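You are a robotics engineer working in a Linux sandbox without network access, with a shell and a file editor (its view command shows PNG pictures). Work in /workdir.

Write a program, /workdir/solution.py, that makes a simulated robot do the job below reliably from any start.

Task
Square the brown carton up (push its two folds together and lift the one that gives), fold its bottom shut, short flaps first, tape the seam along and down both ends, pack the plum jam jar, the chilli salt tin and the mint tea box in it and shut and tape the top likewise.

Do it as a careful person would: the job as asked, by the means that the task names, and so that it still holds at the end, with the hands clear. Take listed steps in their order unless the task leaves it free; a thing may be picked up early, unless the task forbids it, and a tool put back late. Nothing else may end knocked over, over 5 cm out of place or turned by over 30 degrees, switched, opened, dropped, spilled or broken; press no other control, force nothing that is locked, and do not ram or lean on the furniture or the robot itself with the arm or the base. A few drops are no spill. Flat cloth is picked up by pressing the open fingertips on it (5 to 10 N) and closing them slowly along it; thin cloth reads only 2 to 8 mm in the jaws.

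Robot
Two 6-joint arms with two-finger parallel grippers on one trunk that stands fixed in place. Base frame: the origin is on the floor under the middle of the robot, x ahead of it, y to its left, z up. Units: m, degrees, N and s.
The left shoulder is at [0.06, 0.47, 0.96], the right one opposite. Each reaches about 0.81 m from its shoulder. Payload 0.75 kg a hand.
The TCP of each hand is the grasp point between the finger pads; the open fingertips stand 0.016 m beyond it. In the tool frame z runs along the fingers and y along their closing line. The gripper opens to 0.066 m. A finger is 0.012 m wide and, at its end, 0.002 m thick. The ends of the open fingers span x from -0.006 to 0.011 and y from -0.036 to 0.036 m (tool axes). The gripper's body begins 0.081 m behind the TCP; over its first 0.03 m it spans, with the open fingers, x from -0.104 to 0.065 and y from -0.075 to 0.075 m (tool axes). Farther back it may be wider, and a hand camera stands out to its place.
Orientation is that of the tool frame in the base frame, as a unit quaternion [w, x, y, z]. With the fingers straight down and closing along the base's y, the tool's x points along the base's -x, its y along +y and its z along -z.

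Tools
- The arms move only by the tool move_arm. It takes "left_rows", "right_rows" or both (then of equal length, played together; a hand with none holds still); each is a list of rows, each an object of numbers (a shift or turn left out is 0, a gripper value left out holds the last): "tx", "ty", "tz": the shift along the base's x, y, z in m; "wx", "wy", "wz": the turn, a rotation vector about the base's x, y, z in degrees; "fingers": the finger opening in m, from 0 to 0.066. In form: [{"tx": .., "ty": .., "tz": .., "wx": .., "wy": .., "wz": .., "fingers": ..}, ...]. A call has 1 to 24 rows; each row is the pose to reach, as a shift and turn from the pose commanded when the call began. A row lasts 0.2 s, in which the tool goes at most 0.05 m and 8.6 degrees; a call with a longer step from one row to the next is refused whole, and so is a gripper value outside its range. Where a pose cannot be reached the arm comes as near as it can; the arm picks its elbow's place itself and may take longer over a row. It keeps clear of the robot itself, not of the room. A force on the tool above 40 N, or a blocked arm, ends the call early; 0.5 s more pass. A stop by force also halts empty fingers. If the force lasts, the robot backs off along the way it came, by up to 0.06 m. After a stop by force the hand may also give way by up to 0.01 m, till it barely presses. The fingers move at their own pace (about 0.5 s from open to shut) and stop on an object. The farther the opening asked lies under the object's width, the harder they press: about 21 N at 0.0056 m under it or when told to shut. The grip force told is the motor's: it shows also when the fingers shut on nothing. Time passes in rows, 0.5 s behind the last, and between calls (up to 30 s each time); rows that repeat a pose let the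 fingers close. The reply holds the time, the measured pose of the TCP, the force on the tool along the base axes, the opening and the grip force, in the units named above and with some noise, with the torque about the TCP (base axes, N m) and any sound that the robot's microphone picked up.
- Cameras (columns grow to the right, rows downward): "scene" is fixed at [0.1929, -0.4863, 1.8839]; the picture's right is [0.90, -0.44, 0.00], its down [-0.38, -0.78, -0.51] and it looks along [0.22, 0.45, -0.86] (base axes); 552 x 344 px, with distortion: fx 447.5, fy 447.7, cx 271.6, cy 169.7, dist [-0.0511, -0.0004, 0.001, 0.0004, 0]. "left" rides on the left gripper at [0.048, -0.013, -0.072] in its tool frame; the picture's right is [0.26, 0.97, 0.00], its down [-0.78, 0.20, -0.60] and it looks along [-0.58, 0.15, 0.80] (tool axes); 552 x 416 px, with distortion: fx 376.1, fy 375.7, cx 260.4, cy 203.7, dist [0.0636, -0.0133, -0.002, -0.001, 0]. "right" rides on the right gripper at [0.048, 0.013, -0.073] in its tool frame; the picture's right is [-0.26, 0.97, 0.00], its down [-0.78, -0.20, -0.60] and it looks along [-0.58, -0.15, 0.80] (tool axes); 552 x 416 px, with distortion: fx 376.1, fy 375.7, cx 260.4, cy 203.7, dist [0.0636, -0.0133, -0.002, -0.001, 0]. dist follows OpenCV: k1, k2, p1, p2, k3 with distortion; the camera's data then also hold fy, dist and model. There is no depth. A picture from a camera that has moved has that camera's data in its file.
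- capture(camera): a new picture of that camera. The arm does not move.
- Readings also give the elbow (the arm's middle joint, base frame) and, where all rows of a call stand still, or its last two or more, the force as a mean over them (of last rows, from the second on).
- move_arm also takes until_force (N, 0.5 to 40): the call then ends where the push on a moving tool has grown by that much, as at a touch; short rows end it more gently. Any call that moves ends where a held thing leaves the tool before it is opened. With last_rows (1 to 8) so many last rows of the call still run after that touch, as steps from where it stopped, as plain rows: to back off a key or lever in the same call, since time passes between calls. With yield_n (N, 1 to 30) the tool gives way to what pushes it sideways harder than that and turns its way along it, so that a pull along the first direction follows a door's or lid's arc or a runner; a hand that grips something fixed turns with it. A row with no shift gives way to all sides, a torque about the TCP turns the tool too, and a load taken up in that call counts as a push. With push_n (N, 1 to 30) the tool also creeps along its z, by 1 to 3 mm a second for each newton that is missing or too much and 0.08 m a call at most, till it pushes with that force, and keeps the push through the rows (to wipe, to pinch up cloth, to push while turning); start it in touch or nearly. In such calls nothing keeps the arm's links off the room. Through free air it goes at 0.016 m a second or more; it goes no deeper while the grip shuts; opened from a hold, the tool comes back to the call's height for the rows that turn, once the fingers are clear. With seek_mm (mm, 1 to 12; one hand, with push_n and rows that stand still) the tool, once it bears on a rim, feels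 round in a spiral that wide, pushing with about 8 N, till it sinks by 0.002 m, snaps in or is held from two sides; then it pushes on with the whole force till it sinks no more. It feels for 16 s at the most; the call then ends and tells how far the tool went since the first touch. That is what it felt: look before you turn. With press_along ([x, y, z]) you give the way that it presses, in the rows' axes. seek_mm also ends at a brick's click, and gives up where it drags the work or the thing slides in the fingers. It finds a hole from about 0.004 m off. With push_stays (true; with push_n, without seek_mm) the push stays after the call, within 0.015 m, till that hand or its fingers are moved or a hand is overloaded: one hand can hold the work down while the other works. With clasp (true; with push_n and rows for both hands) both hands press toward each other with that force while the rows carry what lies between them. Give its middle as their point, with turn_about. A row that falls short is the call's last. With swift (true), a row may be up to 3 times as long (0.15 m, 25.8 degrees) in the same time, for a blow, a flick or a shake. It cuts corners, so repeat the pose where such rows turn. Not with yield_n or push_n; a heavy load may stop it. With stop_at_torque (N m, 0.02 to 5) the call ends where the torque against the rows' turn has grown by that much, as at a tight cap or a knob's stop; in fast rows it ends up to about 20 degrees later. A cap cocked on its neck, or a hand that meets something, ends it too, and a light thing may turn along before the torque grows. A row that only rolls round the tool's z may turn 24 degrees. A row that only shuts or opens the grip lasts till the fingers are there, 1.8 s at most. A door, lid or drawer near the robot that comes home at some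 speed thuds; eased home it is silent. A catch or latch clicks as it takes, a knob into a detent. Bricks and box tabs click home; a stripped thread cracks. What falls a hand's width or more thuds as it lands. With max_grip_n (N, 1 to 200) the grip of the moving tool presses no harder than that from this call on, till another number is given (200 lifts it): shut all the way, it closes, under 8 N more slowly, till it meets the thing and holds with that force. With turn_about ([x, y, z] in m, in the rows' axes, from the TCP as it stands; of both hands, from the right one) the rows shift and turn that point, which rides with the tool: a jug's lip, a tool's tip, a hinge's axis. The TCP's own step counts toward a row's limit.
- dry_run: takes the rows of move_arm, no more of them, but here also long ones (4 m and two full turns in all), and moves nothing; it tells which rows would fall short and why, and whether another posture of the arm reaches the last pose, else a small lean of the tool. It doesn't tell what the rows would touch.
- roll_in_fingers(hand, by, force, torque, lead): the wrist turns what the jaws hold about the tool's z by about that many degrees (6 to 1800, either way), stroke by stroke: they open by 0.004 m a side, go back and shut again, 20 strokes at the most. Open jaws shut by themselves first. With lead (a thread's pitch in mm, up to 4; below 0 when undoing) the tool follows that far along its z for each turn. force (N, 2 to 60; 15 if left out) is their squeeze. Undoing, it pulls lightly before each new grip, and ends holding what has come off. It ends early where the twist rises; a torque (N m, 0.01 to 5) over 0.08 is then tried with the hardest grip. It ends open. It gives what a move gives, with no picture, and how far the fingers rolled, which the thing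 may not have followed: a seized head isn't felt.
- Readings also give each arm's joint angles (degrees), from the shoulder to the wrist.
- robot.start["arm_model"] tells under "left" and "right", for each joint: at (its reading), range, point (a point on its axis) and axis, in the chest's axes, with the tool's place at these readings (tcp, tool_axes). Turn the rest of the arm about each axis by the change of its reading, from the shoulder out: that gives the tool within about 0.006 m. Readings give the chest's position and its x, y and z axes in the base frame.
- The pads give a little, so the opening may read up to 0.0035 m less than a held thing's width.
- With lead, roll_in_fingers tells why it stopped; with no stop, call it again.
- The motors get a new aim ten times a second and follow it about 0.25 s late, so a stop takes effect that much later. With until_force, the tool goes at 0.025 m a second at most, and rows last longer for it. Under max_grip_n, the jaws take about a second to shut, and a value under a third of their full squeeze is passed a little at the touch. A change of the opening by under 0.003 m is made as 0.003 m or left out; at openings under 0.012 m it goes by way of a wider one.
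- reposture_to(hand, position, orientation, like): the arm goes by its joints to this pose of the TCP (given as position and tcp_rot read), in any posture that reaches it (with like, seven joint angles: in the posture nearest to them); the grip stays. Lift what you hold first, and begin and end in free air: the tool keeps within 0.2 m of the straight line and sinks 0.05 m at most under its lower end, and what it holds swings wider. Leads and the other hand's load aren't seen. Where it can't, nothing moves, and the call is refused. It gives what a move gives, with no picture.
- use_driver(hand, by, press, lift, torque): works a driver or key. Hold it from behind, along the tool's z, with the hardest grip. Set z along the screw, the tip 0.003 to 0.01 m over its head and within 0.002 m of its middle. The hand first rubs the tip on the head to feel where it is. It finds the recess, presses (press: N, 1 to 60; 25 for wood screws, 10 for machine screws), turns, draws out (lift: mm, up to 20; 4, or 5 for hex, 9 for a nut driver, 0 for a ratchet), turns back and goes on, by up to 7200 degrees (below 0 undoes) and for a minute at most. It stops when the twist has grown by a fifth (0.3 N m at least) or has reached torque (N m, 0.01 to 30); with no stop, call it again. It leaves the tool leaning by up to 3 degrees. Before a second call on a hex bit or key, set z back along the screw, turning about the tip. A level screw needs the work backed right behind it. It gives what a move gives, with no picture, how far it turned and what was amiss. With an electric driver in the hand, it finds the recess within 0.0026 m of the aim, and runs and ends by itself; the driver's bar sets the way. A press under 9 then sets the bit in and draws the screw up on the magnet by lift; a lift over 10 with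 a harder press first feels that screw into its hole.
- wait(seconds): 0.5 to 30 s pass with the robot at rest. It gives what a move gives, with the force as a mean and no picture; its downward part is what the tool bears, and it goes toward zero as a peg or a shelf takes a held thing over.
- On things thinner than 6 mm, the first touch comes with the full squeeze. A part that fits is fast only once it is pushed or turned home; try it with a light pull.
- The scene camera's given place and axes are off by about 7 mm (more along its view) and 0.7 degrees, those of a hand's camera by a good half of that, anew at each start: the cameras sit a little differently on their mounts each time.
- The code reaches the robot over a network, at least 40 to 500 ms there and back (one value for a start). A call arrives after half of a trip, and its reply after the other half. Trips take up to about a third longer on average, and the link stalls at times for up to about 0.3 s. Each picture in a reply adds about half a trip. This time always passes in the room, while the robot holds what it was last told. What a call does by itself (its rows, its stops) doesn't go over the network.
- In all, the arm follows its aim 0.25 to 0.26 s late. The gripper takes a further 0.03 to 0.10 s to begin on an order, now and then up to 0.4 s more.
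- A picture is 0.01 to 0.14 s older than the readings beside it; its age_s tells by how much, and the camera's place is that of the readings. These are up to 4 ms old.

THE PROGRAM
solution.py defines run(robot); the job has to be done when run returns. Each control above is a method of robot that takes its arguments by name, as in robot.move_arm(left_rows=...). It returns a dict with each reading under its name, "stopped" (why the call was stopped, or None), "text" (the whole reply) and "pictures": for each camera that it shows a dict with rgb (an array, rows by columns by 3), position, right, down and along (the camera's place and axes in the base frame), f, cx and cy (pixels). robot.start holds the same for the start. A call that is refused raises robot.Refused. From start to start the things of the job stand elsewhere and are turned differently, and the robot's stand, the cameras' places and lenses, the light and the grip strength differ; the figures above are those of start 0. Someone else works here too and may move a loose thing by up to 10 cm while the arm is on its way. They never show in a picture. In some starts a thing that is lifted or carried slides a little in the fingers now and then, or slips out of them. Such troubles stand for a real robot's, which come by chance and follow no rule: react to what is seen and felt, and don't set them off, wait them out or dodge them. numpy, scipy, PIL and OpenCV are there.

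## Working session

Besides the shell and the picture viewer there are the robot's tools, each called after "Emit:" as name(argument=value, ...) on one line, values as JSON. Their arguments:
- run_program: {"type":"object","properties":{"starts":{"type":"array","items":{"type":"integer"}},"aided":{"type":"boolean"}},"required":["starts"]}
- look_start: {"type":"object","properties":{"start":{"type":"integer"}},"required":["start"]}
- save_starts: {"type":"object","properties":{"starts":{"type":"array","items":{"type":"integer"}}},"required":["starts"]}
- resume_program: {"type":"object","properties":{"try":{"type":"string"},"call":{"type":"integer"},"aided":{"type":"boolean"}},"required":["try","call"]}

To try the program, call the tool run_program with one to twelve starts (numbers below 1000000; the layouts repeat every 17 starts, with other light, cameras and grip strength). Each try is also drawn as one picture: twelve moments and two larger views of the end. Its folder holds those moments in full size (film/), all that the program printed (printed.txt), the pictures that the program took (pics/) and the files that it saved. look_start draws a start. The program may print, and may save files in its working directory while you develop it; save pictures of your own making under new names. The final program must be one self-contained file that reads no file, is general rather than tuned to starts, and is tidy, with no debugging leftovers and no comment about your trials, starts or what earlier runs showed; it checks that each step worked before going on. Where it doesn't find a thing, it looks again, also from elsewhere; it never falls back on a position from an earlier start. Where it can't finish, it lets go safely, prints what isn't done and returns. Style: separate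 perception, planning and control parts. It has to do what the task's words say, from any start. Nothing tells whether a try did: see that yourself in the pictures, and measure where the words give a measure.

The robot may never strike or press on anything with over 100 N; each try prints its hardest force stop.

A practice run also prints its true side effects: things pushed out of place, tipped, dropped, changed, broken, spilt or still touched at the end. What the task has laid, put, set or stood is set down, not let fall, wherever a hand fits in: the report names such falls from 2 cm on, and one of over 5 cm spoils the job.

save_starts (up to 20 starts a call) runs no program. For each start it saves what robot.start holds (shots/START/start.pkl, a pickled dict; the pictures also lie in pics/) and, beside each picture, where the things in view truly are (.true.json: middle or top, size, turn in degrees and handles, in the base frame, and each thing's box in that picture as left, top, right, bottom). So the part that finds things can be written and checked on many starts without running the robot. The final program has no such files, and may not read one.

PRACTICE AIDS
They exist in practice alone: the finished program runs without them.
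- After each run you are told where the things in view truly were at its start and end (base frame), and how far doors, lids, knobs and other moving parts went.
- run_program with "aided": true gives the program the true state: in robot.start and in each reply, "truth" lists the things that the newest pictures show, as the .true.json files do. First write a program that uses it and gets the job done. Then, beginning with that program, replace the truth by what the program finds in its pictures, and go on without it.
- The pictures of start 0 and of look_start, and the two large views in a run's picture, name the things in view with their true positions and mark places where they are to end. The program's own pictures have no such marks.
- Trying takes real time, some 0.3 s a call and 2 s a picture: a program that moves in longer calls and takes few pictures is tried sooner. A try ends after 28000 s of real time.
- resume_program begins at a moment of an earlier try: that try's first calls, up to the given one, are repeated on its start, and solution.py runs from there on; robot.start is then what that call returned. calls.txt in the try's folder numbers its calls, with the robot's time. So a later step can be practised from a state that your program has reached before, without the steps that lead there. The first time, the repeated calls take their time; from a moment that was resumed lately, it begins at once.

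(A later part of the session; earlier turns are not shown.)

```bash
cd /workdir && cat dev/harness.py && grep -n "Trouble\|left the tool\|thud" runs/089_start173/dev.txt | head -20; grep -n "Trouble\|left the tool\|thud" runs/089_start266/dev.txt | head; grep -n "Trouble\|left the tool\|thud" runs/089_start261/dev.txt | head
```

```text
# ---- development harness ----
import pickle, traceback, glob, os, time, sys, functools
np.set_printoptions(precision=4, suppress=True, linewidth=250)
DEV = open('dev.txt', 'w', buffering=1)
def log(*a): print(*a, file=DEV)
def mm(v): return '[' + ' '.join('%.0f' % (1000 * x) for x in v) + ']'
def ints(v): return '[' + ' '.join('?' if x is None else '%.0f' % x for x in v) + ']'
def true_carton(T, like):
    g = lambda n: T.get('brown carton ' + n)
    l, r, f = g('left wall'), g('right wall'), T.get('brown carton')
    if not (l or r): return None
    w, sign = (l, 1) if l else (r, -1)
    if w['centre'][2] < .755:
        yaw = heading(-vec(*w['axis'])); return Flat(vec(*w['centre'][:2], TABLE) - rz(yaw) @ vec(0, .105 * sign, 0), yaw)
    if l and r: a, b = vec(*l['centre']), vec(*r['centre']); c = (a + b) / 2; yaw = wrap(heading(a - b) - 90)
    elif f: yaw = wrap(f['yaw'] + 90); c = vec(*w['centre']) - rz(yaw) @ Y * .107 * sign
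    else: return None
    l = w
    att = 'lying' if abs(l['axis'][2]) < .7 else 'upright' if l['axis'][2] * UPSIGN > 0 else 'bottom up'
    names = dict(lying=('bottom', 'top', ('left', 'right', 'front', 'back')), upright=('top', 'bottom', ('left', 'right', 'back', 'front')))
    up, lo, ws = names['upright' if att == 'upright' else 'lying']
    fl = lambda e, d: tuple((g(f'{w} {e} flap') or {}).get('now', x if like else None) for w, x in zip(ws, d))
    sh = (90 - l['now']) * (-1 if att == 'upright' else 1)
    return Carton(c, yaw, att, sh, fl(up, getattr(like, 'upper', (0,) * 4)), fl(lo, getattr(like, 'lower', (0,) * 4)), getattr(like, 'play', (0,) * 4))
UPSIGN = -1
def true_gun(T):
    g = T.get('red tape gun')
    if g: return Gun(vec(*g['centre']) + rz(g['yaw']) @ vec(.1415, -.0505, 0), g['yaw'])
def true_item(T, i):
    if i.name in T: return Standing(vec(*T[i.name]['centre'][:2], T[i.name]['foot_top_z'][1]), wrap(T[i.name]['yaw'], 90), i)
def show(t):
    if t is None: return 'None'
    s = f'{mm(t.centre)} {t.yaw:.1f}'
    return s + (f' {t.attitude[:3]} {t.shear:.0f} {ints(t.upper)}' if isinstance(t, Carton) else '')
class Rec:
    def __init__(s, robot):
        s.r = robot; s.start = robot.start; s.Refused = robot.Refused; s.log = []; s.truth = {}; s.fresh = {}; s.calls = 0; s.last = robot.start; s.job = None; s.where = []; s.shown = ''; s.see(robot.start)
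    def see(s, r):
        if r.get('truth'): s.fresh.update({t['name']: t for t in r['truth']}); s.truth.update(s.fresh); s.tc = true_carton(s.fresh, None) or getattr(s, 'tc', None)
    def __getattr__(s, name):
        def call(**k):
            try: r = getattr(s.r, name)(**k)
            except s.Refused as e: log('   REFUSED', name, e); s.calls += 1; raise
            s.calls += 1
            if name == 'capture':
                s.see(r); p = r['pictures'][k['camera']]
                s.log.append(dict(camera=k['camera'], picture={a: b for a, b in p.items() if a != 'rgb'}, jpg=cv2.imencode('.png', p['rgb'])[1], reply={a: b for a, b in s.last.items() if a not in ('pictures', 'truth')}, truth=r.get('truth'), where='/'.join(s.where), state=state(s.job)))
            else:
                s.last = r; s.fresh = {}; s.see(r)
                odd = [l[:170] for l in r['text'].split('\n') if not l.startswith(('left_', 'right_', 'chest', 't:', 'left joints', 'right joints', 'stops so'))]
                s.odd = ' '.join(odd).replace('heard: ', '')
                if odd and name != 'move_arm': log('   !', r['t'], odd)
            return r
        return call
    def save(s): pickle.dump(s.log, open('log.pkl', 'wb'))
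def state(j):
    with np.printoptions(precision=9, threshold=10 ** 9, linewidth=10 ** 6):
        return repr((dict((k, v) for k, v in vars(j).items() if k not in ('arms', 'eyes', 'robot')), {h: replace(a, load=a.load._replace(parts=())) for h, a in j.arms.arm.items()}, j.eyes.errors))
def restore(j, text, reply):
    d, j.arms.arm, j.eyes.errors = eval(text, dict(globals(), array=np.array, Item=lambda name, **k: next(i for i in ITEMS if i.name == name), Hold=lambda **k: HANGING if 'swing' in k else Hold(**k))); vars(j).update(d); j.arms.reply = reply
    if j.hold: j.arms.carry(LEFT, gun_load(j.hold))
STATES = []
def traced(name, f):
    @functools.wraps(f)
    def g(s, *a, **k):
        r = s.arms.robot; r.where.append(name)
        STATES.append((r.calls, '/'.join(r.where), state(s), {a: b for a, b in s.arms.reply.items() if a not in ('pictures', 'truth')}))
        log(f'> {r.calls} t={s.arms.reply["t"]:.0f} {"/".join(r.where)} pic {len(r.log)}')
        try: return f(s, *a, **k)
        except Trouble as e:
            if not hasattr(e, 'told'): e.told = 1; log('TROUBLE', name, e)
            raise
        finally: r.where.pop()
    return g
QUIET = ('steps', 'obstacles', 'expect', 'travel', 'step_aside', 'locate', 'approach', 'approach_carton', 'roll', 'roller', 'correct_roller', 'set_hold', 'at_work', 'long_hover', 'see_carton', 'see_gun', 'see_thing', 'attempt', 'succeeds')
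for cls in (Bench, Job):
    for n_, f_ in list(vars(cls).items()):
        if callable(f_) and not n_.startswith('_') and n_ not in QUIET: setattr(cls, n_, traced(n_, f_))
def true_roller(j):
    r = j.arms.robot; g = r.fresh.get('red tape gun'); c = getattr(r, 'tc', None)
    if not g or not isinstance(c, Carton): return None
    o = vec(*c.centre[:2], c.centre[2] + .0505); C = c.axes.T @ (vec(*g['centre']) - o); H = c.axes.T @ (vec(*g['handles'][0]) - o); d = H - C
    lam = np.degrees(np.arctan2(d[1], d[2])) - 10.3; G = rx(-lam) @ np.column_stack([-Z, -Y, -X]); p = C + G @ vec(.1415, -.0505, 0); p[0] = C[0] + (C[0] - H[0]) * 1.45
    return p, lam, g['tilt']
def gunstate(j):
    t = true_roller(j); r = j.arms.reply; tau = jacobian(LEFT, j.arms.read(LEFT)).T @ np.r_[r['left_contact_force'], r['left_ft_torque']]
    return (f"TRUE {mm(t[0])} lean {t[1]:.0f} tilt {t[2]}" if t else '') + f' t6 {tau[5]:.2f} push{ints(j.arms.arm[LEFT].push @ j.carton.axes)}'
_send = Arms.send
def send(s, orders, options):
    try: _send(s, orders, options)
    finally:
        if WATCH: s.robot.see(s.robot.r.capture(camera=SCENE)); s.robot.calls += 1
        f = sys._getframe(1)
        last = ''
        while f and f.f_code.co_name in ('send3', 'play', 'follow', 'move', 'shift', 'grip', 'settle', 'travel', 'roll', 'step_aside'): last = f.f_code.co_name; f = f.f_back
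        j = s.robot.job; c = true_carton(s.robot.fresh, None); taping = j.hold and isinstance(j.carton, Carton) and not any('_gun' in w for w in s.robot.where)
        log(f'   {s.robot.calls} {f.f_code.co_name} {last} n{len(orders)}', *[f'{h[0].upper()} lack{mm(s.lack(h))} ' + (f'w{1000 * s.width(h):.1f}' if taping else f'F{ints(s.force(h))} w{1000 * s.width(h):.0f}') for h in SIDE if h in orders[0]],
            'roller ' + mm(j.roller()) + ' ' + gunstate(j) if taping else '', '| ' + show(c) if c and show(c) != s.robot.shown else '', '!' + s.robot.odd if s.robot.odd else '')
        s.robot.shown = show(c) if c else s.robot.shown
        STATES.append((s.robot.calls, '.', state(j), {a: b for a, b in s.reply.items() if a not in ('pictures', 'truth')}))
Arms.send = send
_locate = Bench.locate
def locate(s, name, find, guesses, hands, spare):
    r = s.arms.robot; shares = []; t0 = time.process_time(); n0 = len(r.log)
    def spy(*a):
        out = find(*a); shares.append(round(float(out[1]), 2)); return out
    try: found = _locate(s, name, spy, guesses, hands, spare)
    except Trouble:
        found = None
        if not SUBST: log(f'  = {name} pics {n0}.. shares {shares} NOT FOUND'); raise
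    g = guesses[0]; T = r.fresh
    true = true_carton(T, found or g) if name == 'carton' else true_gun(T) if name == 'tape gun' else true_item(T, g.item)
    bad = true is not None and (found is None or type(found) != type(true) or np.linalg.norm((found.centre - true.centre)[:2]) > .012 or getattr(found, 'attitude', 0) != getattr(true, 'attitude', 0)
                                or ((not isinstance(true, Standing) or true.item.square) and abs(wrap(found.yaw - true.yaw, 90 if isinstance(true, Standing) else 360)) > 6)
                                or (isinstance(true, Carton) and np.abs(np.subtract(found.upper, true.upper)).max() > 20))
    log(f'  = {name} pics {n0}.. shares {shares} cpu {time.process_time() - t0:.1f} found {show(found)} true {show(true)}', 'BAD' * bool(bad))
    if bad and SUBST:
        if isinstance(true, Carton): true = replace(true, centre=vec(*true.centre[:2], (found or g).centre[2] if (found or g).attitude == true.attitude else MIDDLE_HEIGHT[true.attitude]))
        return true
    if found is None: raise Trouble(name + ' not found')
    return found
Bench.locate = locate
def spy(name, text):
    f = globals()[name]
    def g(*a):
        out = f(*a); log('  =', name, text(a, out)); return out
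    globals()[name] = g
spy('find_roller', lambda a, o: f'{mm(o[0] - a[1])} {o[1]:.2f}')
spy('find_seam', lambda a, o: f'{1000 * (o[0].centre - a[1].centre) @ a[1].axes[:, 0]:.1f} {o[0].yaw - a[1].yaw:.1f} {o[1]:.2f}')
spy('find_bare', lambda a, o: {k: int(v) for k, v in o.items()})
SUBST, RESUME, CODE, WATCH = False, None, None, False
_run, _init = run, Job.__init__
def init(s, robot): _init(s, robot); robot.job = s
Job.__init__ = init
def run(robot):
    r = Rec(robot)
    try:
        if RESUME:
            j = Job(r) if 'left_joint angles' in r.start else None
            calls, where, text, reply = [x for x in pickle.load(open(glob.glob(f'/workdir/runs/{RESUME[0]}/states.pkl')[0], 'rb')) if x[0] == RESUME[1]][-1]
            if j is None: r.start = r.last = reply; j = Job(r)
            restore(j, text.replace(', sure=True', '').replace(', sure=False', ''), reply); r.calls = calls; CODE(j)
        elif CODE: CODE(Job(r))
        else: _run(r)
    except Exception as e:
        log(traceback.format_exc() if not isinstance(e, Trouble) else repr(e)); print('EXC', '/'.join(f.name for f in traceback.extract_tb(e.__traceback__) if f.name != 'g'), repr(e))
    r.save(); pickle.dump(STATES, open('states.pkl', 'wb'))
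def from_step(j, name):
    names = [n for n, _ in j.steps()]
    for n, step in j.steps()[next(i for i, n in enumerate(names) if name in n):]:
        if not j.attempt(n, step): return
448:   451 put_gun travel n21 L lack[0 0 0] F[0 -1 2] w0   !stopped in row 15 (left hand): the held thing left the tool; the commanded pose is now the measured one
449:TROUBLE put_gun a move was cut short: stopped in row 15 (left hand): the held thing left the tool; the commanded pose is now the measured one
195:   210 put_gun travel n21 L lack[0 0 0] F[-1 0 0] w0   !thud stopped in row 21 (left hand): the held thing left the tool; the commanded pose is now the measured one
196:TROUBLE put_gun a move was cut short: stopped in row 21 (left hand): the held thing left the tool; the commanded pose is now the measured one
224:   237 put_gun move n2 L lack[0 0 0] F[-1 -0 0] w0   !stopped in row 2 (left hand): the held thing left the tool; the commanded pose is now the measured one
225:TROUBLE put_gun a move was cut short: stopped in row 2 (left hand): the held thing left the tool; the commanded pose is now the measured one
```

View /workdir/runs/089_start173/film.png

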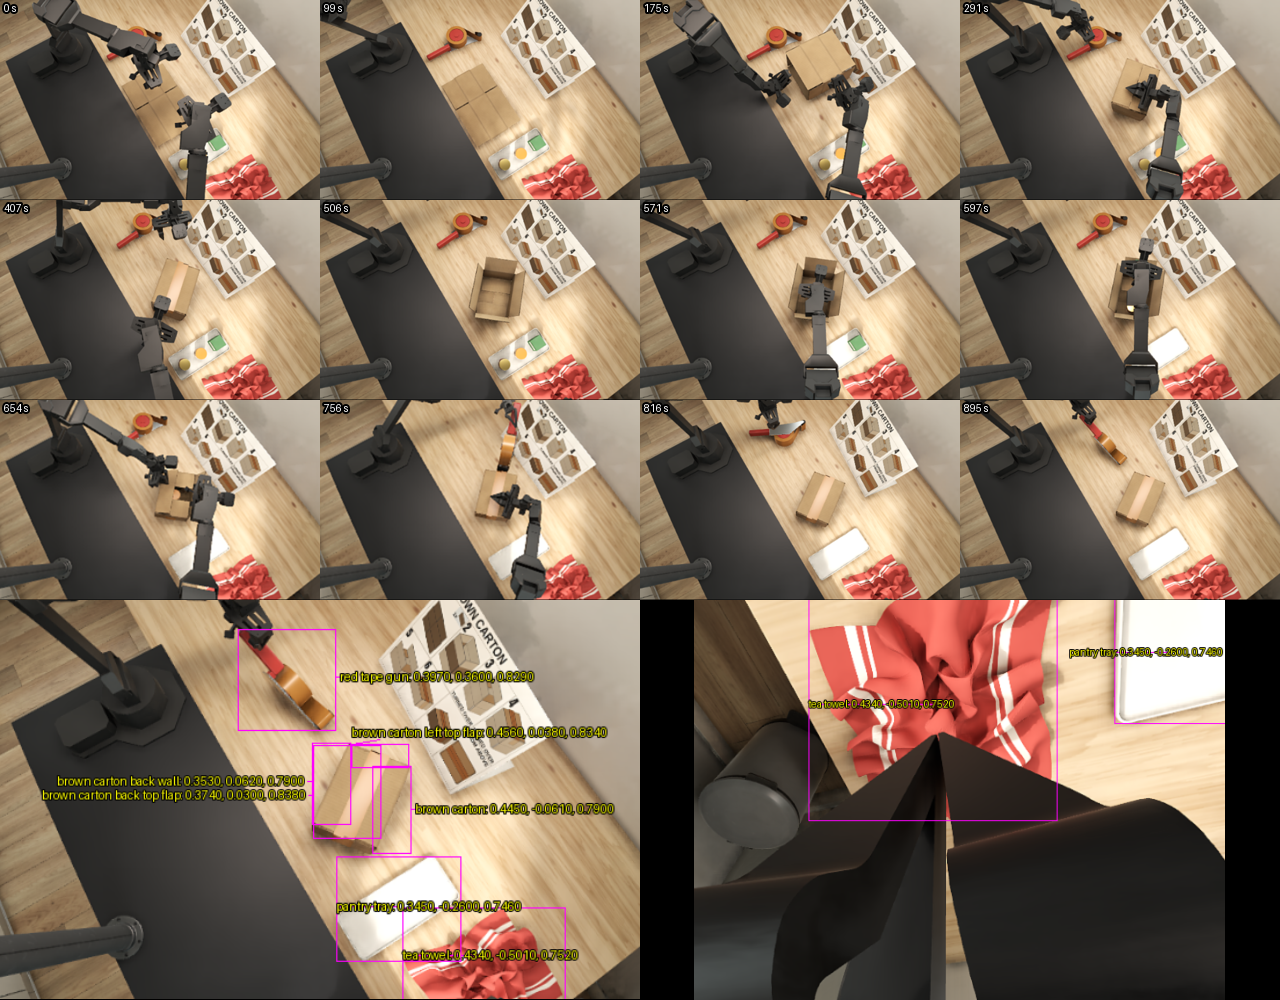

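```bash
cd /workdir && sed -n 430,520p runs/089_start173/dev.txt | cut -c1-230
```

```text
   436 lay roll n21 L lack[3 5 -1] w21.7 roller [1 71 12] TRUE [1 70 12] lean 24 tilt 92 t6 0.37 push[0 0 -9]  !rip, rip
   437 lay roll n6 L lack[4 5 1] w21.7 roller [-0 82 11] TRUE [-0 83 11] lean 29 tilt 92 t6 0.44 push[0 0 -9]  !rip
   438 tape_seam move n4 R lack[1 -0 -2] w0.6 roller [0 83 12] TRUE [-0 82 11] lean 29 tilt 92 t6 0.47 push[0 0 -9]  
   439 tape_seam move n6 R lack[-1 -1 2] w0.6 roller [1 84 12] TRUE [-0 82 11] lean 29 tilt 92 t6 0.48 push[0 0 -9]  
> 439 t=748 close_top/close/tape_far_end pic 128
   440 tape_far_end roll n7 L lack[4 5 3] w21.9 roller [-1 95 9] TRUE [1 90 12] lean 38 tilt 91 t6 0.64 push[0 0 -10]  
   441 tape_far_end roll n6 L lack[1 0 3] w21.9 roller [-2 111 8] TRUE [-2 106 11] lean 44 tilt 91 t6 0.11 push[0 0 -5]  !rip
   442 tape_far_end roll n15 L lack[1 -1 1] w21.7 roller [-2 128 -10] TRUE [-0 128 -12] lean 57 tilt 91 t6 -0.23 push[0 0 -1]  
   443 tape_far_end roll n3 L lack[2 4 -1] w22.1 roller [0 115 -5] TRUE [1 120 -13] lean 59 tilt 91 t6 -0.67 push[-0 -8 0]  !rip
> 443 t=757 close_top/close/tape_far_end/lay pic 128
   444 lay roll n2 L lack[2 4 -3] w22.1 roller [0 113 -9] TRUE [1 120 -18] lean 59 tilt 91 t6 -0.58 push[-0 -8 0]  
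   445 lay roll n6 L lack[3 4 -3] w22.2 roller [-0 113 -42] TRUE [1 120 -51] lean 59 tilt 90 t6 -0.47 push[-0 -8 0]  !rip
   446 tape_far_end roll n9 L lack[0 2 4] w22.2 roller [0 112 -49] TRUE [2 121 -58] lean 46 tilt 91 t6 -0.40 push[-0 -4 -0]  !snap, rip
   447 tape_far_end roll n5 L lack[-1 -2 3] w22.2 roller [-1 151 -42] TRUE [1 161 -49] lean 33 tilt 91 t6 -0.20 push[0 0 0]  
   448 tape_far_end roll n6 L lack[-0 -1 5] w22.2 roller [-2 164 36] TRUE [0 176 30] lean 28 tilt 91 t6 -0.18 push[0 0 0]  !snap
   449 close shift n6 R lack[2 -0 2] w0.6 roller [-0 165 39] TRUE [3 177 33] lean 27 tilt 91 t6 -0.23 push[0 0 0]  
   450 close shift n2 R lack[1 -1 1] w0.6 roller [-0 165 39] TRUE [3 178 33] lean 27 tilt 91 t6 -0.21 push[0 0 0]  
> 450 t=769 close_top/close/put_gun pic 128
   451 put_gun travel n21 L lack[0 0 0] F[0 -1 2] w0   !stopped in row 15 (left hand): the held thing left the tool; the commanded pose is now the measured one
TROUBLE put_gun a move was cut short: stopped in row 15 (left hand): the held thing left the tool; the commanded pose is now the measured one
> 451 t=774 let_go pic 128
> 451 t=774 let_go/note_losses pic 128
   452 let_go shift n5 L lack[0 -1 10] F[0 0 -2] w0 R lack[-0 1 12] F[1 1 -2] w1   
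   453 let_go shift n4 R lack[0 2 13] F[0 0 -1] w1   
> 455 t=781 let_go/recover_gun pic 128
  = tape gun pics 128.. shares [0.01, 0.86, 0.86] cpu 2.9 found [631 168 769] 8.3 true [637 168 769] 8.0 
   457 approach travel n8 L lack[0 -0 2] F[2 -0 1] w66   
  = tape gun pics 129.. shares [0.89] cpu 0.2 found [632 168 769] 8.4 true [637 168 769] 8.0 
> 459 t=786 let_go/recover_gun/relay_gun pic 131
   460 relay_gun travel n19 L lack[-0 -2 2] F[-3 3 0] w46  | [392 26 790] -44.6 upr -3 [90 90 90 90] 
> 460 t=792 let_go/recover_gun/relay_gun/grip_handle pic 131
   461 grip_handle move n2 L lack[0 -0 -2] F[-1 1 5] w45  | [394 18 790] -48.0 upr -3 [90 90 90 90] 
   462 grip_handle settle n1 L lack[0 1 -1] F[-1 2 5] w45  | [394 18 790] -48.2 upr -3 [90 90 90 90] 
   463 grip_handle move n4 L lack[1 -0 -0] F[-1 0 3] w46  | [398 12 790] -51.6 upr -3 [90 90 90 90] 
   464 grip_handle grip n1 L lack[0 -0 -0] F[-0 2 4] w22   
   465 relay_gun shift n20 L lack[1 1 4] F[-3 4 -6] w22  | [396 10 790] -50.9 upr -3 [90 90 90 90] 
TROUBLE relay_gun no free way for the left arm
> 465 t=802 let_go pic 131
> 465 t=802 let_go/note_losses pic 131
   466 let_go follow n1 L lack[0 1 3] F[-2 3 -2] w52  | [398 1 790] -55.6 upr -3 [90 90 90 90] 
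   467 let_go shift n5 L lack[1 2 5] F[-3 3 -4] w52 R lack[-2 1 2] F[-2 -0 -2] w1   
> 469 t=809 let_go/recover_gun pic 131
   471 locate step_aside n1 L lack[-0 0 -0] F[2 0 2] w52   
   472 locate travel n7 L lack[-1 -1 1] F[1 1 2] w66  | [398 1 790] -56.0 upr -3 [90 ? 90 90] 
  = tape gun pics 131.. shares [0.01, 0.7, 0.71, 0.01, 0.62, 0.63] cpu 8.6 found [547 411 769] -25.8 true [504 313 767] -29.0 BAD
   475 approach travel n8 L lack[-2 -0 -2] F[2 1 0] w66   
  = tape gun pics 134.. shares [0.6, 0.6, 0.6] cpu 5.2 found [550 414 769] -26.1 true [502 314 767] -30.0 BAD
> 477 t=824 let_go/recover_gun/relay_gun pic 136
   478 relay_gun travel n21 L lack[3 2 1] F[-3 -1 0] w47   
   479 relay_gun travel n17 L lack[2 2 1] F[-3 -0 -0] w47   
> 479 t=838 let_go/recover_gun/relay_gun/grip_handle pic 136
   480 grip_handle move n2 L lack[1 1 1] F[0 1 0] w47   
   481 grip_handle move n4 L lack[0 0 0] F[-0 1 6] w47   !stopped in row 4 (left hand): the force on the tool passed its limit at 53 N (the readings are from after the stop); the commanded pose is now the measured one
TROUBLE grip_handle a move was cut short: stopped in row 4 (left hand): the force on the tool passed its limit at 53 N (the readings are from after the stop); the commanded pose is now the measured one
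> 481 t=841 let_go pic 136
> 481 t=841 let_go/note_losses pic 136
   482 let_go follow n1 L lack[1 0 0] F[0 1 1] w66   
   483 let_go shift n5 L lack[-1 0 -3] F[-1 -0 -3] w66 R lack[-1 0 4] F[-2 0 -2] w1   
   484 let_go shift n8 L lack[-2 -1 -3] F[0 0 -2] w66   
> 486 t=850 let_go/recover_gun pic 136
  = tape gun pics 136.. shares [0.69, 0.66, 0.66] cpu 2.6 found [551 410 769] -29.8 true [505 318 767] -33.0 BAD
   488 approach travel n9 L lack[1 -0 -1] F[1 1 2] w66   
  = tape gun pics 137.. shares [0.69, 0.69, 0.69] cpu 5.4 found [553 410 769] -29.8 true [505 318 767] -33.0 BAD
> 490 t=856 let_go/recover_gun/relay_gun pic 139
   491 relay_gun travel n21 L lack[3 3 1] F[-2 0 -1] w47   
   492 relay_gun travel n15 L lack[0 0 3] F[-4 -0 0] w47   
> 492 t=870 let_go/recover_gun/relay_gun/grip_handle pic 139
   493 grip_handle move n2 L lack[1 -0 1] F[1 -0 1] w47   
   494 grip_handle move n4 L lack[2 -0 1] F[1 1 1] w47   
   495 grip_handle settle n1 L lack[-1 0 -2] F[-1 -1 -2] w47   
   496 grip_handle settle n1 L lack[1 -0 3] F[1 0 1] w47   
   497 grip_handle settle n1 L lack[-0 -1 -1] F[-1 0 -2] w47   
   498 grip_handle grip n1 L lack[-2 -1 -2] F[-1 1 0] w22   
   499 relay_gun shift n20 L lack[1 -0 1] F[0 0 -7] w22   
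   500 relay_gun travel n21 L lack[-0 -1 2] F[-6 1 -6] w22   
   501 relay_gun move n21 L lack[-6 1 -9] F[2 0 7] w47   
   502 relay_gun move n17 L lack[0 0 0] F[-0 -0 3] w55   !stopped in row 6 (left hand): the force on the tool passed its limit at 41 N (the readings are from after the stop); the commanded pose is now the measured one
TROUBLE relay_gun a move was cut short: stopped in row 6 (left hand): the force on the tool passed its limit at 41 N (the readings are from after the stop); the commanded pose is now the measured one
```

```bash
cd /workdir && sed -n 182,260p runs/089_start266/dev.txt | cut -c1-230; echo; sed -n 208,228p runs/089_start261/dev.txt | cut -c1-230
```

```text
   199 tape_far_end roll n6 L lack[0 1 3] w21.7 roller [-1 112 9] TRUE [-3 107 11] lean 43 tilt 91 t6 0.16 push[0 0 -5]  
   200 tape_far_end roll n14 L lack[-0 -1 3] w21.7 roller [-2 128 -12] TRUE [-3 128 -13] lean 57 tilt 90 t6 -0.22 push[0 0 -1]  
   201 tape_far_end roll n3 L lack[2 3 0] w22.0 roller [0 115 -6] TRUE [-1 121 -15] lean 57 tilt 91 t6 -0.69 push[-0 -8 0]  !rip
> 201 t=330 close_bottom/close/tape_far_end/lay pic 68
   202 lay roll n2 L lack[2 3 -3] w22.0 roller [-0 115 -10] TRUE [-0 121 -20] lean 57 tilt 91 t6 -0.64 push[-0 -8 0]  
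   203 lay roll n6 L lack[1 4 -3] w22.0 roller [1 115 -42] TRUE [-1 121 -52] lean 57 tilt 91 t6 -0.65 push[-0 -8 0]  !rip
   204 tape_far_end roll n9 L lack[-0 1 3] w22.0 roller [1 112 -48] TRUE [-0 121 -58] lean 45 tilt 91 t6 -0.57 push[-0 -4 -0]  
   205 tape_far_end roll n5 L lack[-3 -0 3] w22.0 roller [2 114 -48] TRUE [2 124 -56] lean 38 tilt 91 t6 -0.61 push[0 -4 -0]  !snap
   206 tape_far_end roll n4 L lack[-0 1 2] w22.0 roller [-0 149 -42] TRUE [-2 159 -47] lean 32 tilt 91 t6 -0.21 push[0 0 0] | [388 36 864] -45.6 bot 2 [91 93 90 90] 
   207 tape_far_end roll n6 L lack[-0 -1 2] w22.0 roller [-0 165 39] TRUE [0 175 34] lean 27 tilt 91 t6 -0.20 push[0 0 0]  
   208 close shift n6 R lack[-1 0 0] w0.0 roller [-1 166 39] TRUE [-2 175 34] lean 27 tilt 91 t6 -0.19 push[0 0 0]  
   209 close shift n2 R lack[-1 1 1] w0.0 roller [-1 165 39] TRUE [-2 175 34] lean 27 tilt 91 t6 -0.22 push[0 0 0]  
> 209 t=342 close_bottom/close/put_gun pic 68
   210 put_gun travel n21 L lack[0 0 0] F[-1 0 0] w0   !thud stopped in row 21 (left hand): the held thing left the tool; the commanded pose is now the measured one
TROUBLE put_gun a move was cut short: stopped in row 21 (left hand): the held thing left the tool; the commanded pose is now the measured one
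> 210 t=348 let_go pic 68
> 210 t=348 let_go/note_losses pic 68
   211 let_go shift n5 L lack[0 3 10] F[-0 -0 -2] w0 R lack[-1 1 8] F[-1 0 -1] w0   
> 213 t=354 let_go/recover_gun pic 68
   215 locate step_aside n1 L lack[0 -1 -1] F[1 -1 -0] w0  | [388 37 864] -46.0 bot 2 [91 ? 90 ?] 
   216 locate travel n11 L lack[-0 -1 1] F[-0 1 1] w66   
  = tape gun pics 68.. shares [0.08, 0.55, 0.56, 0.1, 0.54, 0.51] cpu 9.2 found [331 552 769] 67.7 true [426 544 767] 70.0 BAD
   219 approach travel n5 L lack[-1 -1 -1] F[0 0 2] w66   
   222 locate step_aside n12 L lack[-0 -1 4] F[-1 0 -1] w66   
   223 locate travel n11 L lack[-1 -1 -2] F[1 2 2] w66   
   226 locate travel n21 L lack[0 0 0] F[2 -0 1] w66   !left hand out of reach, approached as far as the arm can: row 5 (row 5: the arm would meet the robot's body; short by 0.007 m and 1.0 degrees)
  = tape gun pics 71.. shares [0.45, 0.48, 0.44, 0.45, 0.47, 0.48] NOT FOUND
TROUBLE recover_gun a move was cut short: out of reach
> 226 t=388 let_go pic 75
> 226 t=388 let_go/note_losses pic 75
   227 let_go shift n5 L lack[1 -0 1] F[0 1 -1] w66 R lack[-2 1 3] F[-2 1 -2] w0   
> 229 t=392 let_go/recover_gun pic 75
  = tape gun pics 75.. shares [0.53, 0.53, 0.54] cpu 2.8 found [321 574 769] 68.8 true [419 541 767] 68.0 BAD
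   231 approach travel n13 L lack[-2 -2 -3] F[1 1 1] w66   
   234 locate step_aside n13 L lack[1 0 1] F[-2 -1 -2] w66   
   235 locate travel n11 L lack[-2 -1 -2] F[-0 1 2] w66   
  = tape gun pics 76.. shares [0.43, 0.44, 0.43, 0.51, 0.52, 0.49] cpu 10.8 found [320 565 769] 67.8 true [419 541 767] 68.0 BAD
   238 approach travel n6 L lack[-1 -2 -1] F[2 -1 2] w66   
> 238 t=418 let_go/recover_gun/relay_gun pic 80
   239 relay_gun travel n18 L lack[1 -2 2] F[-2 2 -1] w46  | [388 36 864] -45.6 bot 2 [91 93 90 90] 
> 239 t=422 let_go/recover_gun/relay_gun/grip_handle pic 80
   240 grip_handle move n2 L lack[1 -2 1] F[-0 -2 1] w46   
   241 grip_handle settle n1 L lack[1 0 -1] F[1 0 -3] w46   
   242 grip_handle settle n1 L lack[0 1 1] F[-2 0 1] w46   
   243 grip_handle settle n1 L lack[-1 1 -2] F[1 -2 -0] w46   
   244 grip_handle move n4 L lack[-1 -1 -1] F[-0 -0 1] w46   
   245 grip_handle grip n1 L lack[0 -1 0] F[-0 -1 2] w22   
   246 relay_gun shift n20 L lack[1 -1 1] F[-1 -1 -7] w22   
   247 relay_gun travel n18 L lack[1 -1 2] F[-6 -0 -7] w22  | [388 37 864] -46.0 bot 2 [91 ? 90 ?] 
   248 relay_gun move n21 L lack[-9 -3 -17] F[2 3 16] w38  | [388 37 864] -46.0 bot 2 [91 93 90 90] 
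   249 relay_gun move n17 L lack[0 0 0] F[-1 -2 1] w42   !stopped in row 5 (left hand): the force on the tool passed its limit at 46 N (the readings are from after the stop); the commanded pose is now the measured one
TROUBLE relay_gun a move was cut short: stopped in row 5 (left hand): the force on the tool passed its limit at 46 N (the readings are from after the stop); the commanded pose is now the measured one
> 249 t=445 let_go pic 80
> 249 t=445 let_go/note_losses pic 80
   250 let_go follow n1 L lack[-0 -1 0] F[-1 0 1] w66   
   251 let_go shift n5 L lack[-1 -1 -4] F[-0 -0 -3] w66 R lack[-1 -0 4] F[-2 1 -2] w0  | [388 37 864] -46.0 bot 2 [91 ? 90 90] 
> 253 t=449 let_go/recover_gun pic 80
   255 locate step_aside n1 L lack[0 -1 -1] F[0 -0 -1] w66  | [388 37 864] -46.0 bot 2 [91 ? 90 ?] 
   256 locate travel n11 L lack[1 -3 3] F[-1 -0 1] w66   
   259 locate travel n21 L lack[0 0 0] F[1 -0 1] w66   !left hand out of reach, approached as far as the arm can: row 3 (row 3: the arm would meet the robot's body; short by 0.008 m and 1.0 degrees)
  = tape gun pics 80.. shares [0.01, 0.34, 0.36, 0.01, 0.32, 0.35] NOT FOUND
TROUBLE recover_gun a move was cut short: out of reach

   223 tape_far_end roll n7 L lack[2 4 3] w21.6 roller [1 99 9] TRUE [1 95 10] lean 36 tilt 90 t6 0.50 push[0 0 -10]  !rip
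   224 tape_far_end roll n6 L lack[-2 -4 8] w21.6 roller [-3 118 2] TRUE [-1 117 2] lean 42 tilt 89 t6 -0.28 push[0 0 -5]  
   225 tape_far_end roll n14 L lack[-1 -0 11] w21.6 roller [1 127 -18] TRUE [3 126 -18] lean 58 tilt 90 t6 -0.22 push[0 0 -1]  
   226 tape_far_end roll n3 L lack[2 3 -2] w22.3 roller [-1 115 -3] TRUE [0 120 -10] lean 59 tilt 90 t6 -0.73 push[-0 -9 0]  !rip
> 226 t=374 close_bottom/close/tape_far_end/lay pic 72
   227 lay roll n2 L lack[2 3 3] w22.3 roller [0 114 -14] TRUE [3 122 -24] lean 58 tilt 89 t6 -0.62 push[-0 -8 0]  !rip
   228 lay roll n6 L lack[3 4 -0] w22.5 roller [0 112 -44] TRUE [-2 120 -54] lean 58 tilt 90 t6 -0.64 push[-0 -8 0]  !rip
   229 tape_far_end roll n9 L lack[1 2 4] w22.5 roller [0 110 -49] TRUE [-2 122 -58] lean 45 tilt 89 t6 -0.56 push[0 -4 -0]  
   230 tape_far_end roll n5 L lack[-0 2 4] w22.5 roller [0 111 -49] TRUE [-2 122 -57] lean 38 tilt 89 t6 -0.51 push[-0 -4 -0]  !snap
   231 tape_far_end roll n4 L lack[1 0 -1] w22.5 roller [-0 148 -39] TRUE [-2 160 -45] lean 31 tilt 89 t6 -0.21 push[0 0 0]  
   232 tape_far_end roll n6 L lack[-2 -0 4] w22.5 roller [8 165 36] TRUE [6 176 30] lean 27 tilt 91 t6 -0.17 push[0 0 0]  
   233 close shift n6 R lack[2 -1 2] w0.0 roller [8 164 37] TRUE [6 176 31] lean 27 tilt 91 t6 -0.23 push[0 0 0]  
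   234 close shift n2 R lack[2 -1 3] w0.0 roller [8 164 37] TRUE [7 177 32] lean 26 tilt 91 t6 -0.23 push[0 0 0]  
> 234 t=387 close_bottom/close/put_gun pic 72
   235 put_gun travel n21 L lack[-1 0 2] F[5 -1 -3] w22   
   236 put_gun travel n14 L lack[-0 0 1] F[3 -1 -5] w22   
   237 put_gun move n2 L lack[0 0 0] F[-1 -0 0] w0   !stopped in row 2 (left hand): the held thing left the tool; the commanded pose is now the measured one
TROUBLE put_gun a move was cut short: stopped in row 2 (left hand): the held thing left the tool; the commanded pose is now the measured one
> 237 t=397 let_go pic 72
> 237 t=397 let_go/note_losses pic 72
   238 let_go shift n5 L lack[1 1 -2] F[0 0 -2] w0 R lack[1 -0 12] F[-1 0 -2] w0   
```

View /workdir/runs/089_start266/film.png

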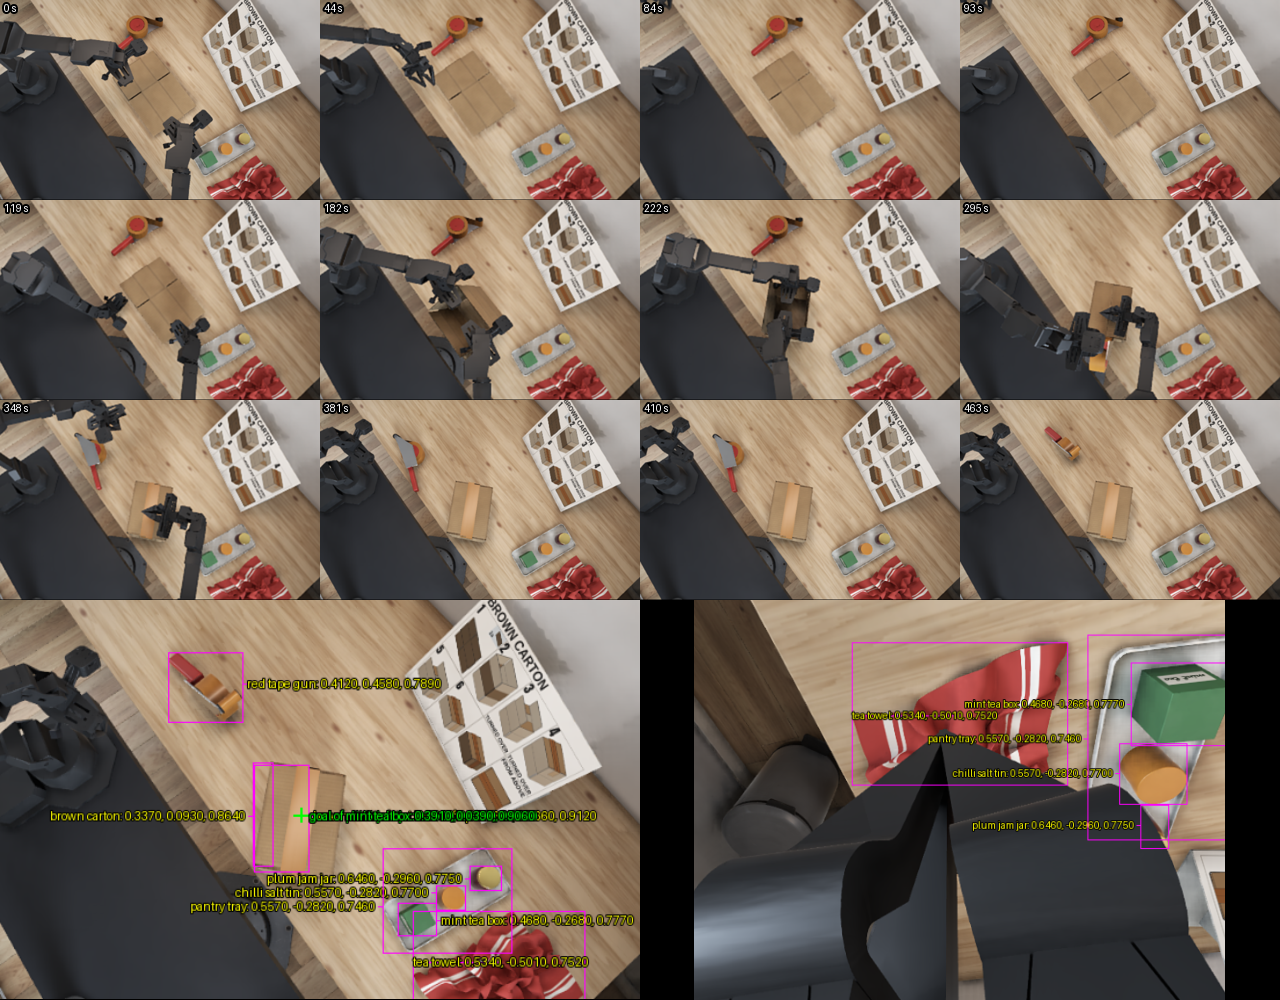

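```bash
cd /workdir && grep -n "^def \|^class \|^[A-Z_]* *=" src/d_planning2.py | cut -c1-150 | head -70; sed -n '/^# .*gun/I,$p' src/d_planning2.py | head -5; awk '/^def gun_grasp/,/^def squaring_place|^def drag_stroke/' src/d_planning2.py | head -120
```

```text
3:def both(value_of):
7:def raised(step, height):
11:def overlooking(hand, target):
18:def opened(flat, angle):
24:def drag_stroke(flat, place):
32:def dragging(stroke):
39:def squaring_place(flat, gun, things):
50:def pinning(flat, short, height):
55:def hooking(flat, angle):
63:def hook_push(flat, angle):
70:def pinching(carton, tipped, opening, back=0.0):
79:def pinching_from_above(carton, opening):
84:def moved_to(carton, place, share, height):
90:def standing_up(carton):
100:def spinning(carton):
107:def holding_ends(carton, gap):
113:def strayed(carton):
119:def clasping(middle, yaw, turned, slope, gap):
129:def turning_over(carton):
144:def overfolding(carton, angle, off=0.002):
151:def spreading(carton, walls, angle):
160:def tucking(carton, angle, off=0.002, radius=0.052, along=0.012):
166:def straddling(carton, depth):
171:def folding_long(carton, hand, angle, radius=0.06, off=0.005):
179:def propping(carton, angle, off=0.005):
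185:def rest_angle(carton, hand):
189:def before_long(carton, hand):
193:def flap_push(carton, hand, angle):
198:def barring(carton, along=-0.012, height=0.0, across=-0.023):
206:WALL = HALF_LONG + 0.002 + ROLLER               # from the carton's middle to the roller on an end wall
209:def gun_hover(grasp):
213:def gun_grasp(gun):
225:def handy(gun, others):
233:def gun_load(hold, weight=4.0):
237:def relaying(gun, others):
255:DANGLING = Load(4.0, 0.12 * Z, TIP * Z, [box_outline(vec(-0.04, -0.075, 0.1), vec(0.04, 0.075, 0.275), 0.014)])
258:def rolling(hold, carton, along, height, lean, across=0.0):
264:def inspecting(hand, carton):
275:SLOTS = (Slot(-0.062, 0.748, -3), Slot(0.002, 0.7445, 12), Slot(0.066, 0.748, 25))
276:GRIP_DEPTH = 0.01                               # of the tool's centre point under a thing's top
279:def share_slots(things):
285:def thing_grasp(thing, tilt, others):
298:def setting(grasp, place):
304:def drawn_back(pose, height):
309:def thing_load(thing, grasp):
315:def in_slot(carton, item, slot):
# ---- The tape gun ----

WALL = HALF_LONG + 0.002 + ROLLER               # from the carton's middle to the roller on an end wall


def gun_grasp(gun):
    """The left hand round the gun's handle, askew as far as its last joint demands and leant as the deck allows."""
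    for skew, lean in product(sorted(range(-24, 25, 2), key=abs), (25, 20, 15, 10, 5)):
        grasp = Pose(gun.point(-0.199, 0.033, -0.0025), rz(gun.yaw + skew) @ ry(-lean) @ DOWN @ rz(180), 0.05)
        way = np.array([postures(LEFT, reachable(LEFT, pose))[0]
                        for pose in (grasp, gun_hover(grasp), shifted(grasp, 0.2 * Z))])
        if (np.abs(way[:, 5]).max() < 164 and np.ptp(way[:, 5]) < 90
                and clearance(arm_parts(LEFT, way[0], grasp.opening), ROOM[1:]) > 0.012):
            return grasp
    raise OutOfReach("the left hand cannot take the tape gun")


def handy(gun, others):
    """Whether the left hand can take the gun as it lies."""
    with suppress(OutOfReach):
        q = postures(LEFT, reachable(LEFT, gun_grasp(gun)))[0]
        return not gun.flipped and clearance(arm_parts(LEFT, q, 0.05), others) > 0.008
    return False


def gun_load(hold, weight=4.0):
    return Load(weight, vec(0.05, 0, 0.06), hold.roller, [hold.roller + part @ hold.axes.T for part in GUN_PARTS])


def relaying(gun, others):
    """The left hand round the end of the fallen gun's handle, and its poses as it lays the dangling gun out."""
    def way(turn):
        R = rz(GUN_REST.yaw + turn + 180 * gun.flipped) @ DOWN
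        arc = [Pose(GUN_REST.point(0.012 - 0.274 * cosd(angle), 0.0335, 0.25 * sind(angle) - 0.0025), R, 0.0)
               for angle in np.linspace(80, 0, 9)]
        return [Pose(gun.point(-0.262, 0.0335, -0.0025), rz(gun.yaw + turn) @ DOWN, 0.046), shifted(arc[0], 0.05 * Z), *arc]

    def room(poses):
        ends = [postures(LEFT, reachable(LEFT, pose))[0] for pose in (poses[0], poses[1], poses[-1])]
        return min(clearance(arm_parts(LEFT, ends[0], 0.046), ROOM[1:] + others), min(map(joint_margin, ends)) / 1000)

    poses = max(way(0), way(180), key=room)
    if room(poses) < -0.003:
        raise OutOfReach("the left hand cannot get at the fallen tape gun")
    return poses[0], poses[1:]


DANGLING = Load(4.0, 0.12 * Z, TIP * Z, [box_outline(vec(-0.04, -0.075, 0.1), vec(0.04, 0.075, 0.275), 0.014)])


def rolling(hold, carton, along, height, lean, across=0.0):
    """Left hand with the roller so far along the seam and above the top, and the gun leant ahead so far."""
    R = carton.axes @ rx(-lean) @ np.column_stack([-Z, -Y, -X]) @ hold.axes.T
    return Pose(carton.on_top(across, along, height) - R @ hold.roller, R, 0.0)


def inspecting(hand, carton):
    """A pose from which a hand's camera sees its end wall of the shut carton, and the top."""
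    side = SIDE[hand]
    R = carton.axes @ (rz(-55) if hand == LEFT else rz(90)) @ ry(-10) @ DOWN
    return reachable(hand, looking(hand, carton.point(0, side * 0.09, 0.03), R, 0.24))


# ---- Packing ----

Grasp = namedtuple("Grasp", "thing pose")       # the thing's yaw is that of the hand
Slot = namedtuple("Slot", "along floor tilt")
SLOTS = (Slot(-0.062, 0.748, -3), Slot(0.002, 0.7445, 12), Slot(0.066, 0.748, 25))
GRIP_DEPTH = 0.01                               # of the tool's centre point under a thing's top


def share_slots(things):
    """The farther off a thing stands, the more the hand leans to reach it, and the farther is its slot."""
    order = sorted(things, key=lambda thing: np.linalg.norm(thing.centre - shoulder(RIGHT)))
    return {thing.item: slot for thing, slot in zip(order, SLOTS)}


def thing_grasp(thing, tilt, others):
    """The right hand round a thing's top, turned so that the fingers miss its neighbours."""
    def pose(yaw):
        return reachable(RIGHT, Pose(thing.centre - GRIP_DEPTH * Z, rz(yaw) @ ry(-tilt) @ DOWN, OPEN))

    def merit(yaw):
        room = clearance(arm_parts(RIGHT, postures(RIGHT, pose(yaw))[0], OPEN)[:-2], ROOM[1:] + others)
        return min(room, 0.012) - abs(yaw - 10) * 1e-5

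    yaw = max(wrap(thing.yaw, 90) + vec(-90, 0, 90) if thing.item.square else range(-60, 91, 15), key=merit)
    return Grasp(replace(thing, yaw=yaw), pose(yaw))


def setting(grasp, place):
    """The pose in which the hand stands the grasped thing at a place."""
    turn = rz(place.yaw - grasp.thing.yaw)
    return Pose(place.centre + turn @ (grasp.pose.p - grasp.thing.centre), turn @ grasp.pose.R, 0.0)


def drawn_back(pose, height):
    """The hand raised, and backed the way it leans, so that its camera sees what it was at."""
    return shifted(pose, height * (Z - 0.8 * pose.R[:, 2] * (1, 1, 0)))


def thing_load(thing, grasp):
    box, = thing.boxes()
    outline = box.centre + box_outline(-box.half, box.half, 0.014) @ box.axes.T
    return Load(1.0, 0.02 * Z, TIP * Z, [(outline - grasp.p) @ grasp.R])


def in_slot(carton, item, slot):
    return Standing(vec(*carton.point(0, slot.along, 0)[:2], slot.floor + item.height), carton.yaw + 90, item)
```

```bash
cd /workdir && cat src/b_models.py
```

```text
# ======================================================================================
# Models of the robot's body and of the things
# ======================================================================================

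TABLE = 0.74                            # height of the table top
BOARD = 0.0035                          # thickness of the card
FLAP = 0.075                            # from a flap's crease to its free edge
HALF_LONG, HALF_SHORT = 0.107, 0.077    # from the carton's middle to its walls
LONG_CREASE, SHORT_CREASE = 0.0485, 0.0445
FLAT_TOP = 0.752                        # upper face of the flat carton
MIDDLE_HEIGHT = {"lying": 0.819, "bottom up": 0.864, "upright": 0.7905}
ROLLER = 0.0115                         # radius of the tape gun's roller
TRAY = 0.744                            # floor of the tray that the things stand on
GUN_HEIGHT = 0.769                      # middle plane of the gun as it lies on the table

# A tint is how much redder than green, and greener than blue, a thing's top is than the table.
Item = namedtuple("Item", "name half height square grip tint")
ITEMS = (Item("plum jam jar", 0.0243, 0.062, False, 15.0, (-0.04, 0.18)),
         Item("chilli salt tin", 0.0255, 0.052, False, 12.0, (0.18, 0.36)),
         Item("mint tea box", 0.0252, 0.066, True, 8.0, (-0.45, 0.12)))

ROOM = [Box(vec(0.6, 0, TABLE - 0.05), np.eye(3), vec(0.6, 1.0, 0.05)),     # the table
        Box(vec(0, 0, 0.733), np.eye(3), vec(0.18, 0.6, 0.1))]              # the robot's deck


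def finger_points():
    """Outline of one finger from its inner face, in tool axes."""
    return np.array([(x, y, z)
                     for z in np.arange(TIP, -0.079, -0.0078)
                     for x in np.linspace(np.interp(-z, [-TIP, 0.05], [-0.003, -0.028]),
                                          np.interp(-z, [-TIP, 0.035, 0.045], [0.006, 0.018, 0.028]), 3)
                     for y in (np.interp(-z, [-TIP, 0.05], [0, 0.005]),
                               np.interp(-z, [-TIP, 0.028, 0.045], [0.002, 0.022, 0.026]))])


FINGER = finger_points()
HAND_PARTS = [box_outline(vec(*low), vec(*high), 0.014) for low, high in (
    ((-0.020, -0.078, -0.100), (0.020, 0.078, -0.078)),     # rail
    ((0.045, -0.034, -0.094), (0.066, 0.034, -0.072)),      # camera
    ((-0.120, -0.025, -0.143), (-0.065, 0.025, -0.098)),    # outrigger
    ((-0.065, -0.020, -0.110), (0.045, 0.020, -0.090)),     # bracket
    ((-0.030, -0.032, -0.215), (0.030, 0.032, -0.100)))]    # wrist
LINK = box_outline(vec(-0.03, -0.035, 0), vec(0.03, 0.035, 0.3), 0.03)

# The gun's axes: origin in the roller, x from the handle to the roller, y towards the roll.
GUN_ROLL, GUN_MIDDLE = vec(-0.105, 0.06, 0), vec(-0.14, 0.05, 0)
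GUN_BOXES = [Box(GUN_ROLL, np.eye(3), vec(0.048, 0.048, 0.029)),
             Box(vec(-0.23, 0.0335, 0), np.eye(3), vec(0.065, 0.012, 0.017)),
             Box(vec(-0.025, 0.008, 0), np.eye(3), vec(0.036, 0.018, 0.029))]
GUN_PARTS = [box_outline(box.centre - box.half, box.centre + box.half, 0.014) for box in GUN_BOXES]


def arm_parts(hand, q, opening, carried=()):
    """Convex sets of points that outline an arm and what it carries (given in tool axes)."""
    p, R, joints, axes = chain(hand, q)
    finger = FINGER + opening / 2 * Y
    parts = [p + part @ R.T for part in (finger, finger * (1, -1, 1), *HAND_PARTS, *carried)]
    for start, end in ((joints[2], joints[3]), (joints[1], joints[2])):
        parts.append(start + LINK @ frame(end - start, np.cross(axes[1], end - start)).T)
    return parts


@dataclass(frozen=True)
class Thing:
    """Something that lies on the table, with its place and turn."""
    centre: np.ndarray
    yaw: float

    @property
    def axes(self):
        return rz(self.yaw)

    def point(self, *local):
        return self.centre + self.axes @ vec(*local)


@dataclass(frozen=True)
class Flat(Thing):
    """The flat carton, from the middle of its outline at table height: x along the tube, folds at y = +-0.18."""
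    attitude = "flat"

    def boxes(self):
        return [Box(self.point(0, 0, 0.006), self.axes, vec(0.1235, 0.18, 0.006))]


@dataclass(frozen=True)
class Gun(Thing):
    """The tape gun on the table, from its roller. Upside down it is taken as its own mirror image."""
    flipped: bool = False

    @property
    def axes(self):
        return rz(self.yaw) * (1, -1 if self.flipped else 1, 1)

    def boxes(self):
        return [Box(self.point(*box.centre), self.axes, box.half) for box in GUN_BOXES]


# How the gun hangs in the left hand once it has swung down in the fingers: its roller and its axes, in tool axes.
Hold = namedtuple("Hold", "roller axes")
HANGING_AXES = (ry(-51) @ DOWN @ rz(180)).T
HANGING = Hold(HANGING_AXES @ vec(0.203, -0.0325, 0.005), HANGING_AXES)


@dataclass(frozen=True)
class Standing(Thing):
    """One of the things to pack, from the middle of its top."""
    item: Item = None
    warmth: float = 0.0                 # how much redder than blue its top has looked

    def boxes(self):
        half = vec(self.item.half, self.item.half, self.item.height / 2)
        return [Box(self.centre - half[2] * Z, self.axes, half)]


FAR, NEAR, INNER, OUTER = range(4)      # the walls at +y, -y, -x and +x of a standing carton
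SHUT = (90, 90, 90, 90)


@dataclass(frozen=True)
class Carton(Thing):
    """The squared carton, from its middle. Standing, its seam runs along y; lying, its tube runs along x."""
    attitude: str = "lying"
    shear: float = 0.0                  # how far its corners are from square
    upper: tuple = (0, 0, 0, 0)         # how far each flap is folded in; when lying, those at -x
    lower: tuple = (0, 0, 0, 0)
    play: tuple = (0, 0, 0, 0)          # how far each upper flap may be from that angle
    taped: bool = False                 # whether tape may hide the upper seam

    @property
    def top(self):
        """Outer face of the shut upper flaps."""
        return self.centre[2] + LONG_CREASE + 0.002

    def on_top(self, across, along, height=0.0):
        return self.point(across, along, LONG_CREASE + 0.002 + height)

    def panels(self):
        """The four walls, the four upper flaps and the four lower flaps."""
        axes = self.axes @ ry(-90) if self.attitude == "lying" else self.axes
        across = vec(cosd(self.shear), -sind(self.shear), 0)
        walls = ((HALF_LONG * Y, across, HALF_SHORT, SHORT_CREASE), (-HALF_LONG * Y, -across, HALF_SHORT, SHORT_CREASE),
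                 (-HALF_SHORT * across, Y, HALF_LONG, LONG_CREASE), (HALF_SHORT * across, -Y, HALF_LONG, LONG_CREASE))
        boxes = []

        def add(middle, along, up, half_width, half_height):
            boxes.append(Box(self.centre + axes @ middle, axes @ np.column_stack([along, up, np.cross(along, up)]),
                             vec(half_width, half_height, BOARD / 2)))

        for middle, along, half_width, crease in walls:
            add(middle, along, Z, half_width, crease)
        for end, angles in ((Z, self.upper), (-Z, self.lower)):
            for (middle, along, half_width, crease), angle in zip(walls, angles):
                up = end * cosd(angle) + np.cross(along, Z) * sind(angle)
                add(middle + crease * end + FLAP / 2 * up, along, up, half_width - 0.005, FLAP / 2)
        return boxes

    boxes = panels

    def flap_point(self, wall, angle, radius, off=0.0, along=0.0):
        """Point by an upper flap at that angle: so far from its crease, off its outer face and along it."""
        out, reach, crease = ((Y, HALF_LONG, SHORT_CREASE), (-Y, HALF_LONG, SHORT_CREASE),
                              (-X, HALF_SHORT, LONG_CREASE), (X, HALF_SHORT, LONG_CREASE))[wall]
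        return self.point(*(out * (reach - radius * sind(angle) + off * cosd(angle))
                            + Z * (crease + radius * cosd(angle) + off * sind(angle))
                            + (X if wall in (FAR, NEAR) else Y) * along))
```

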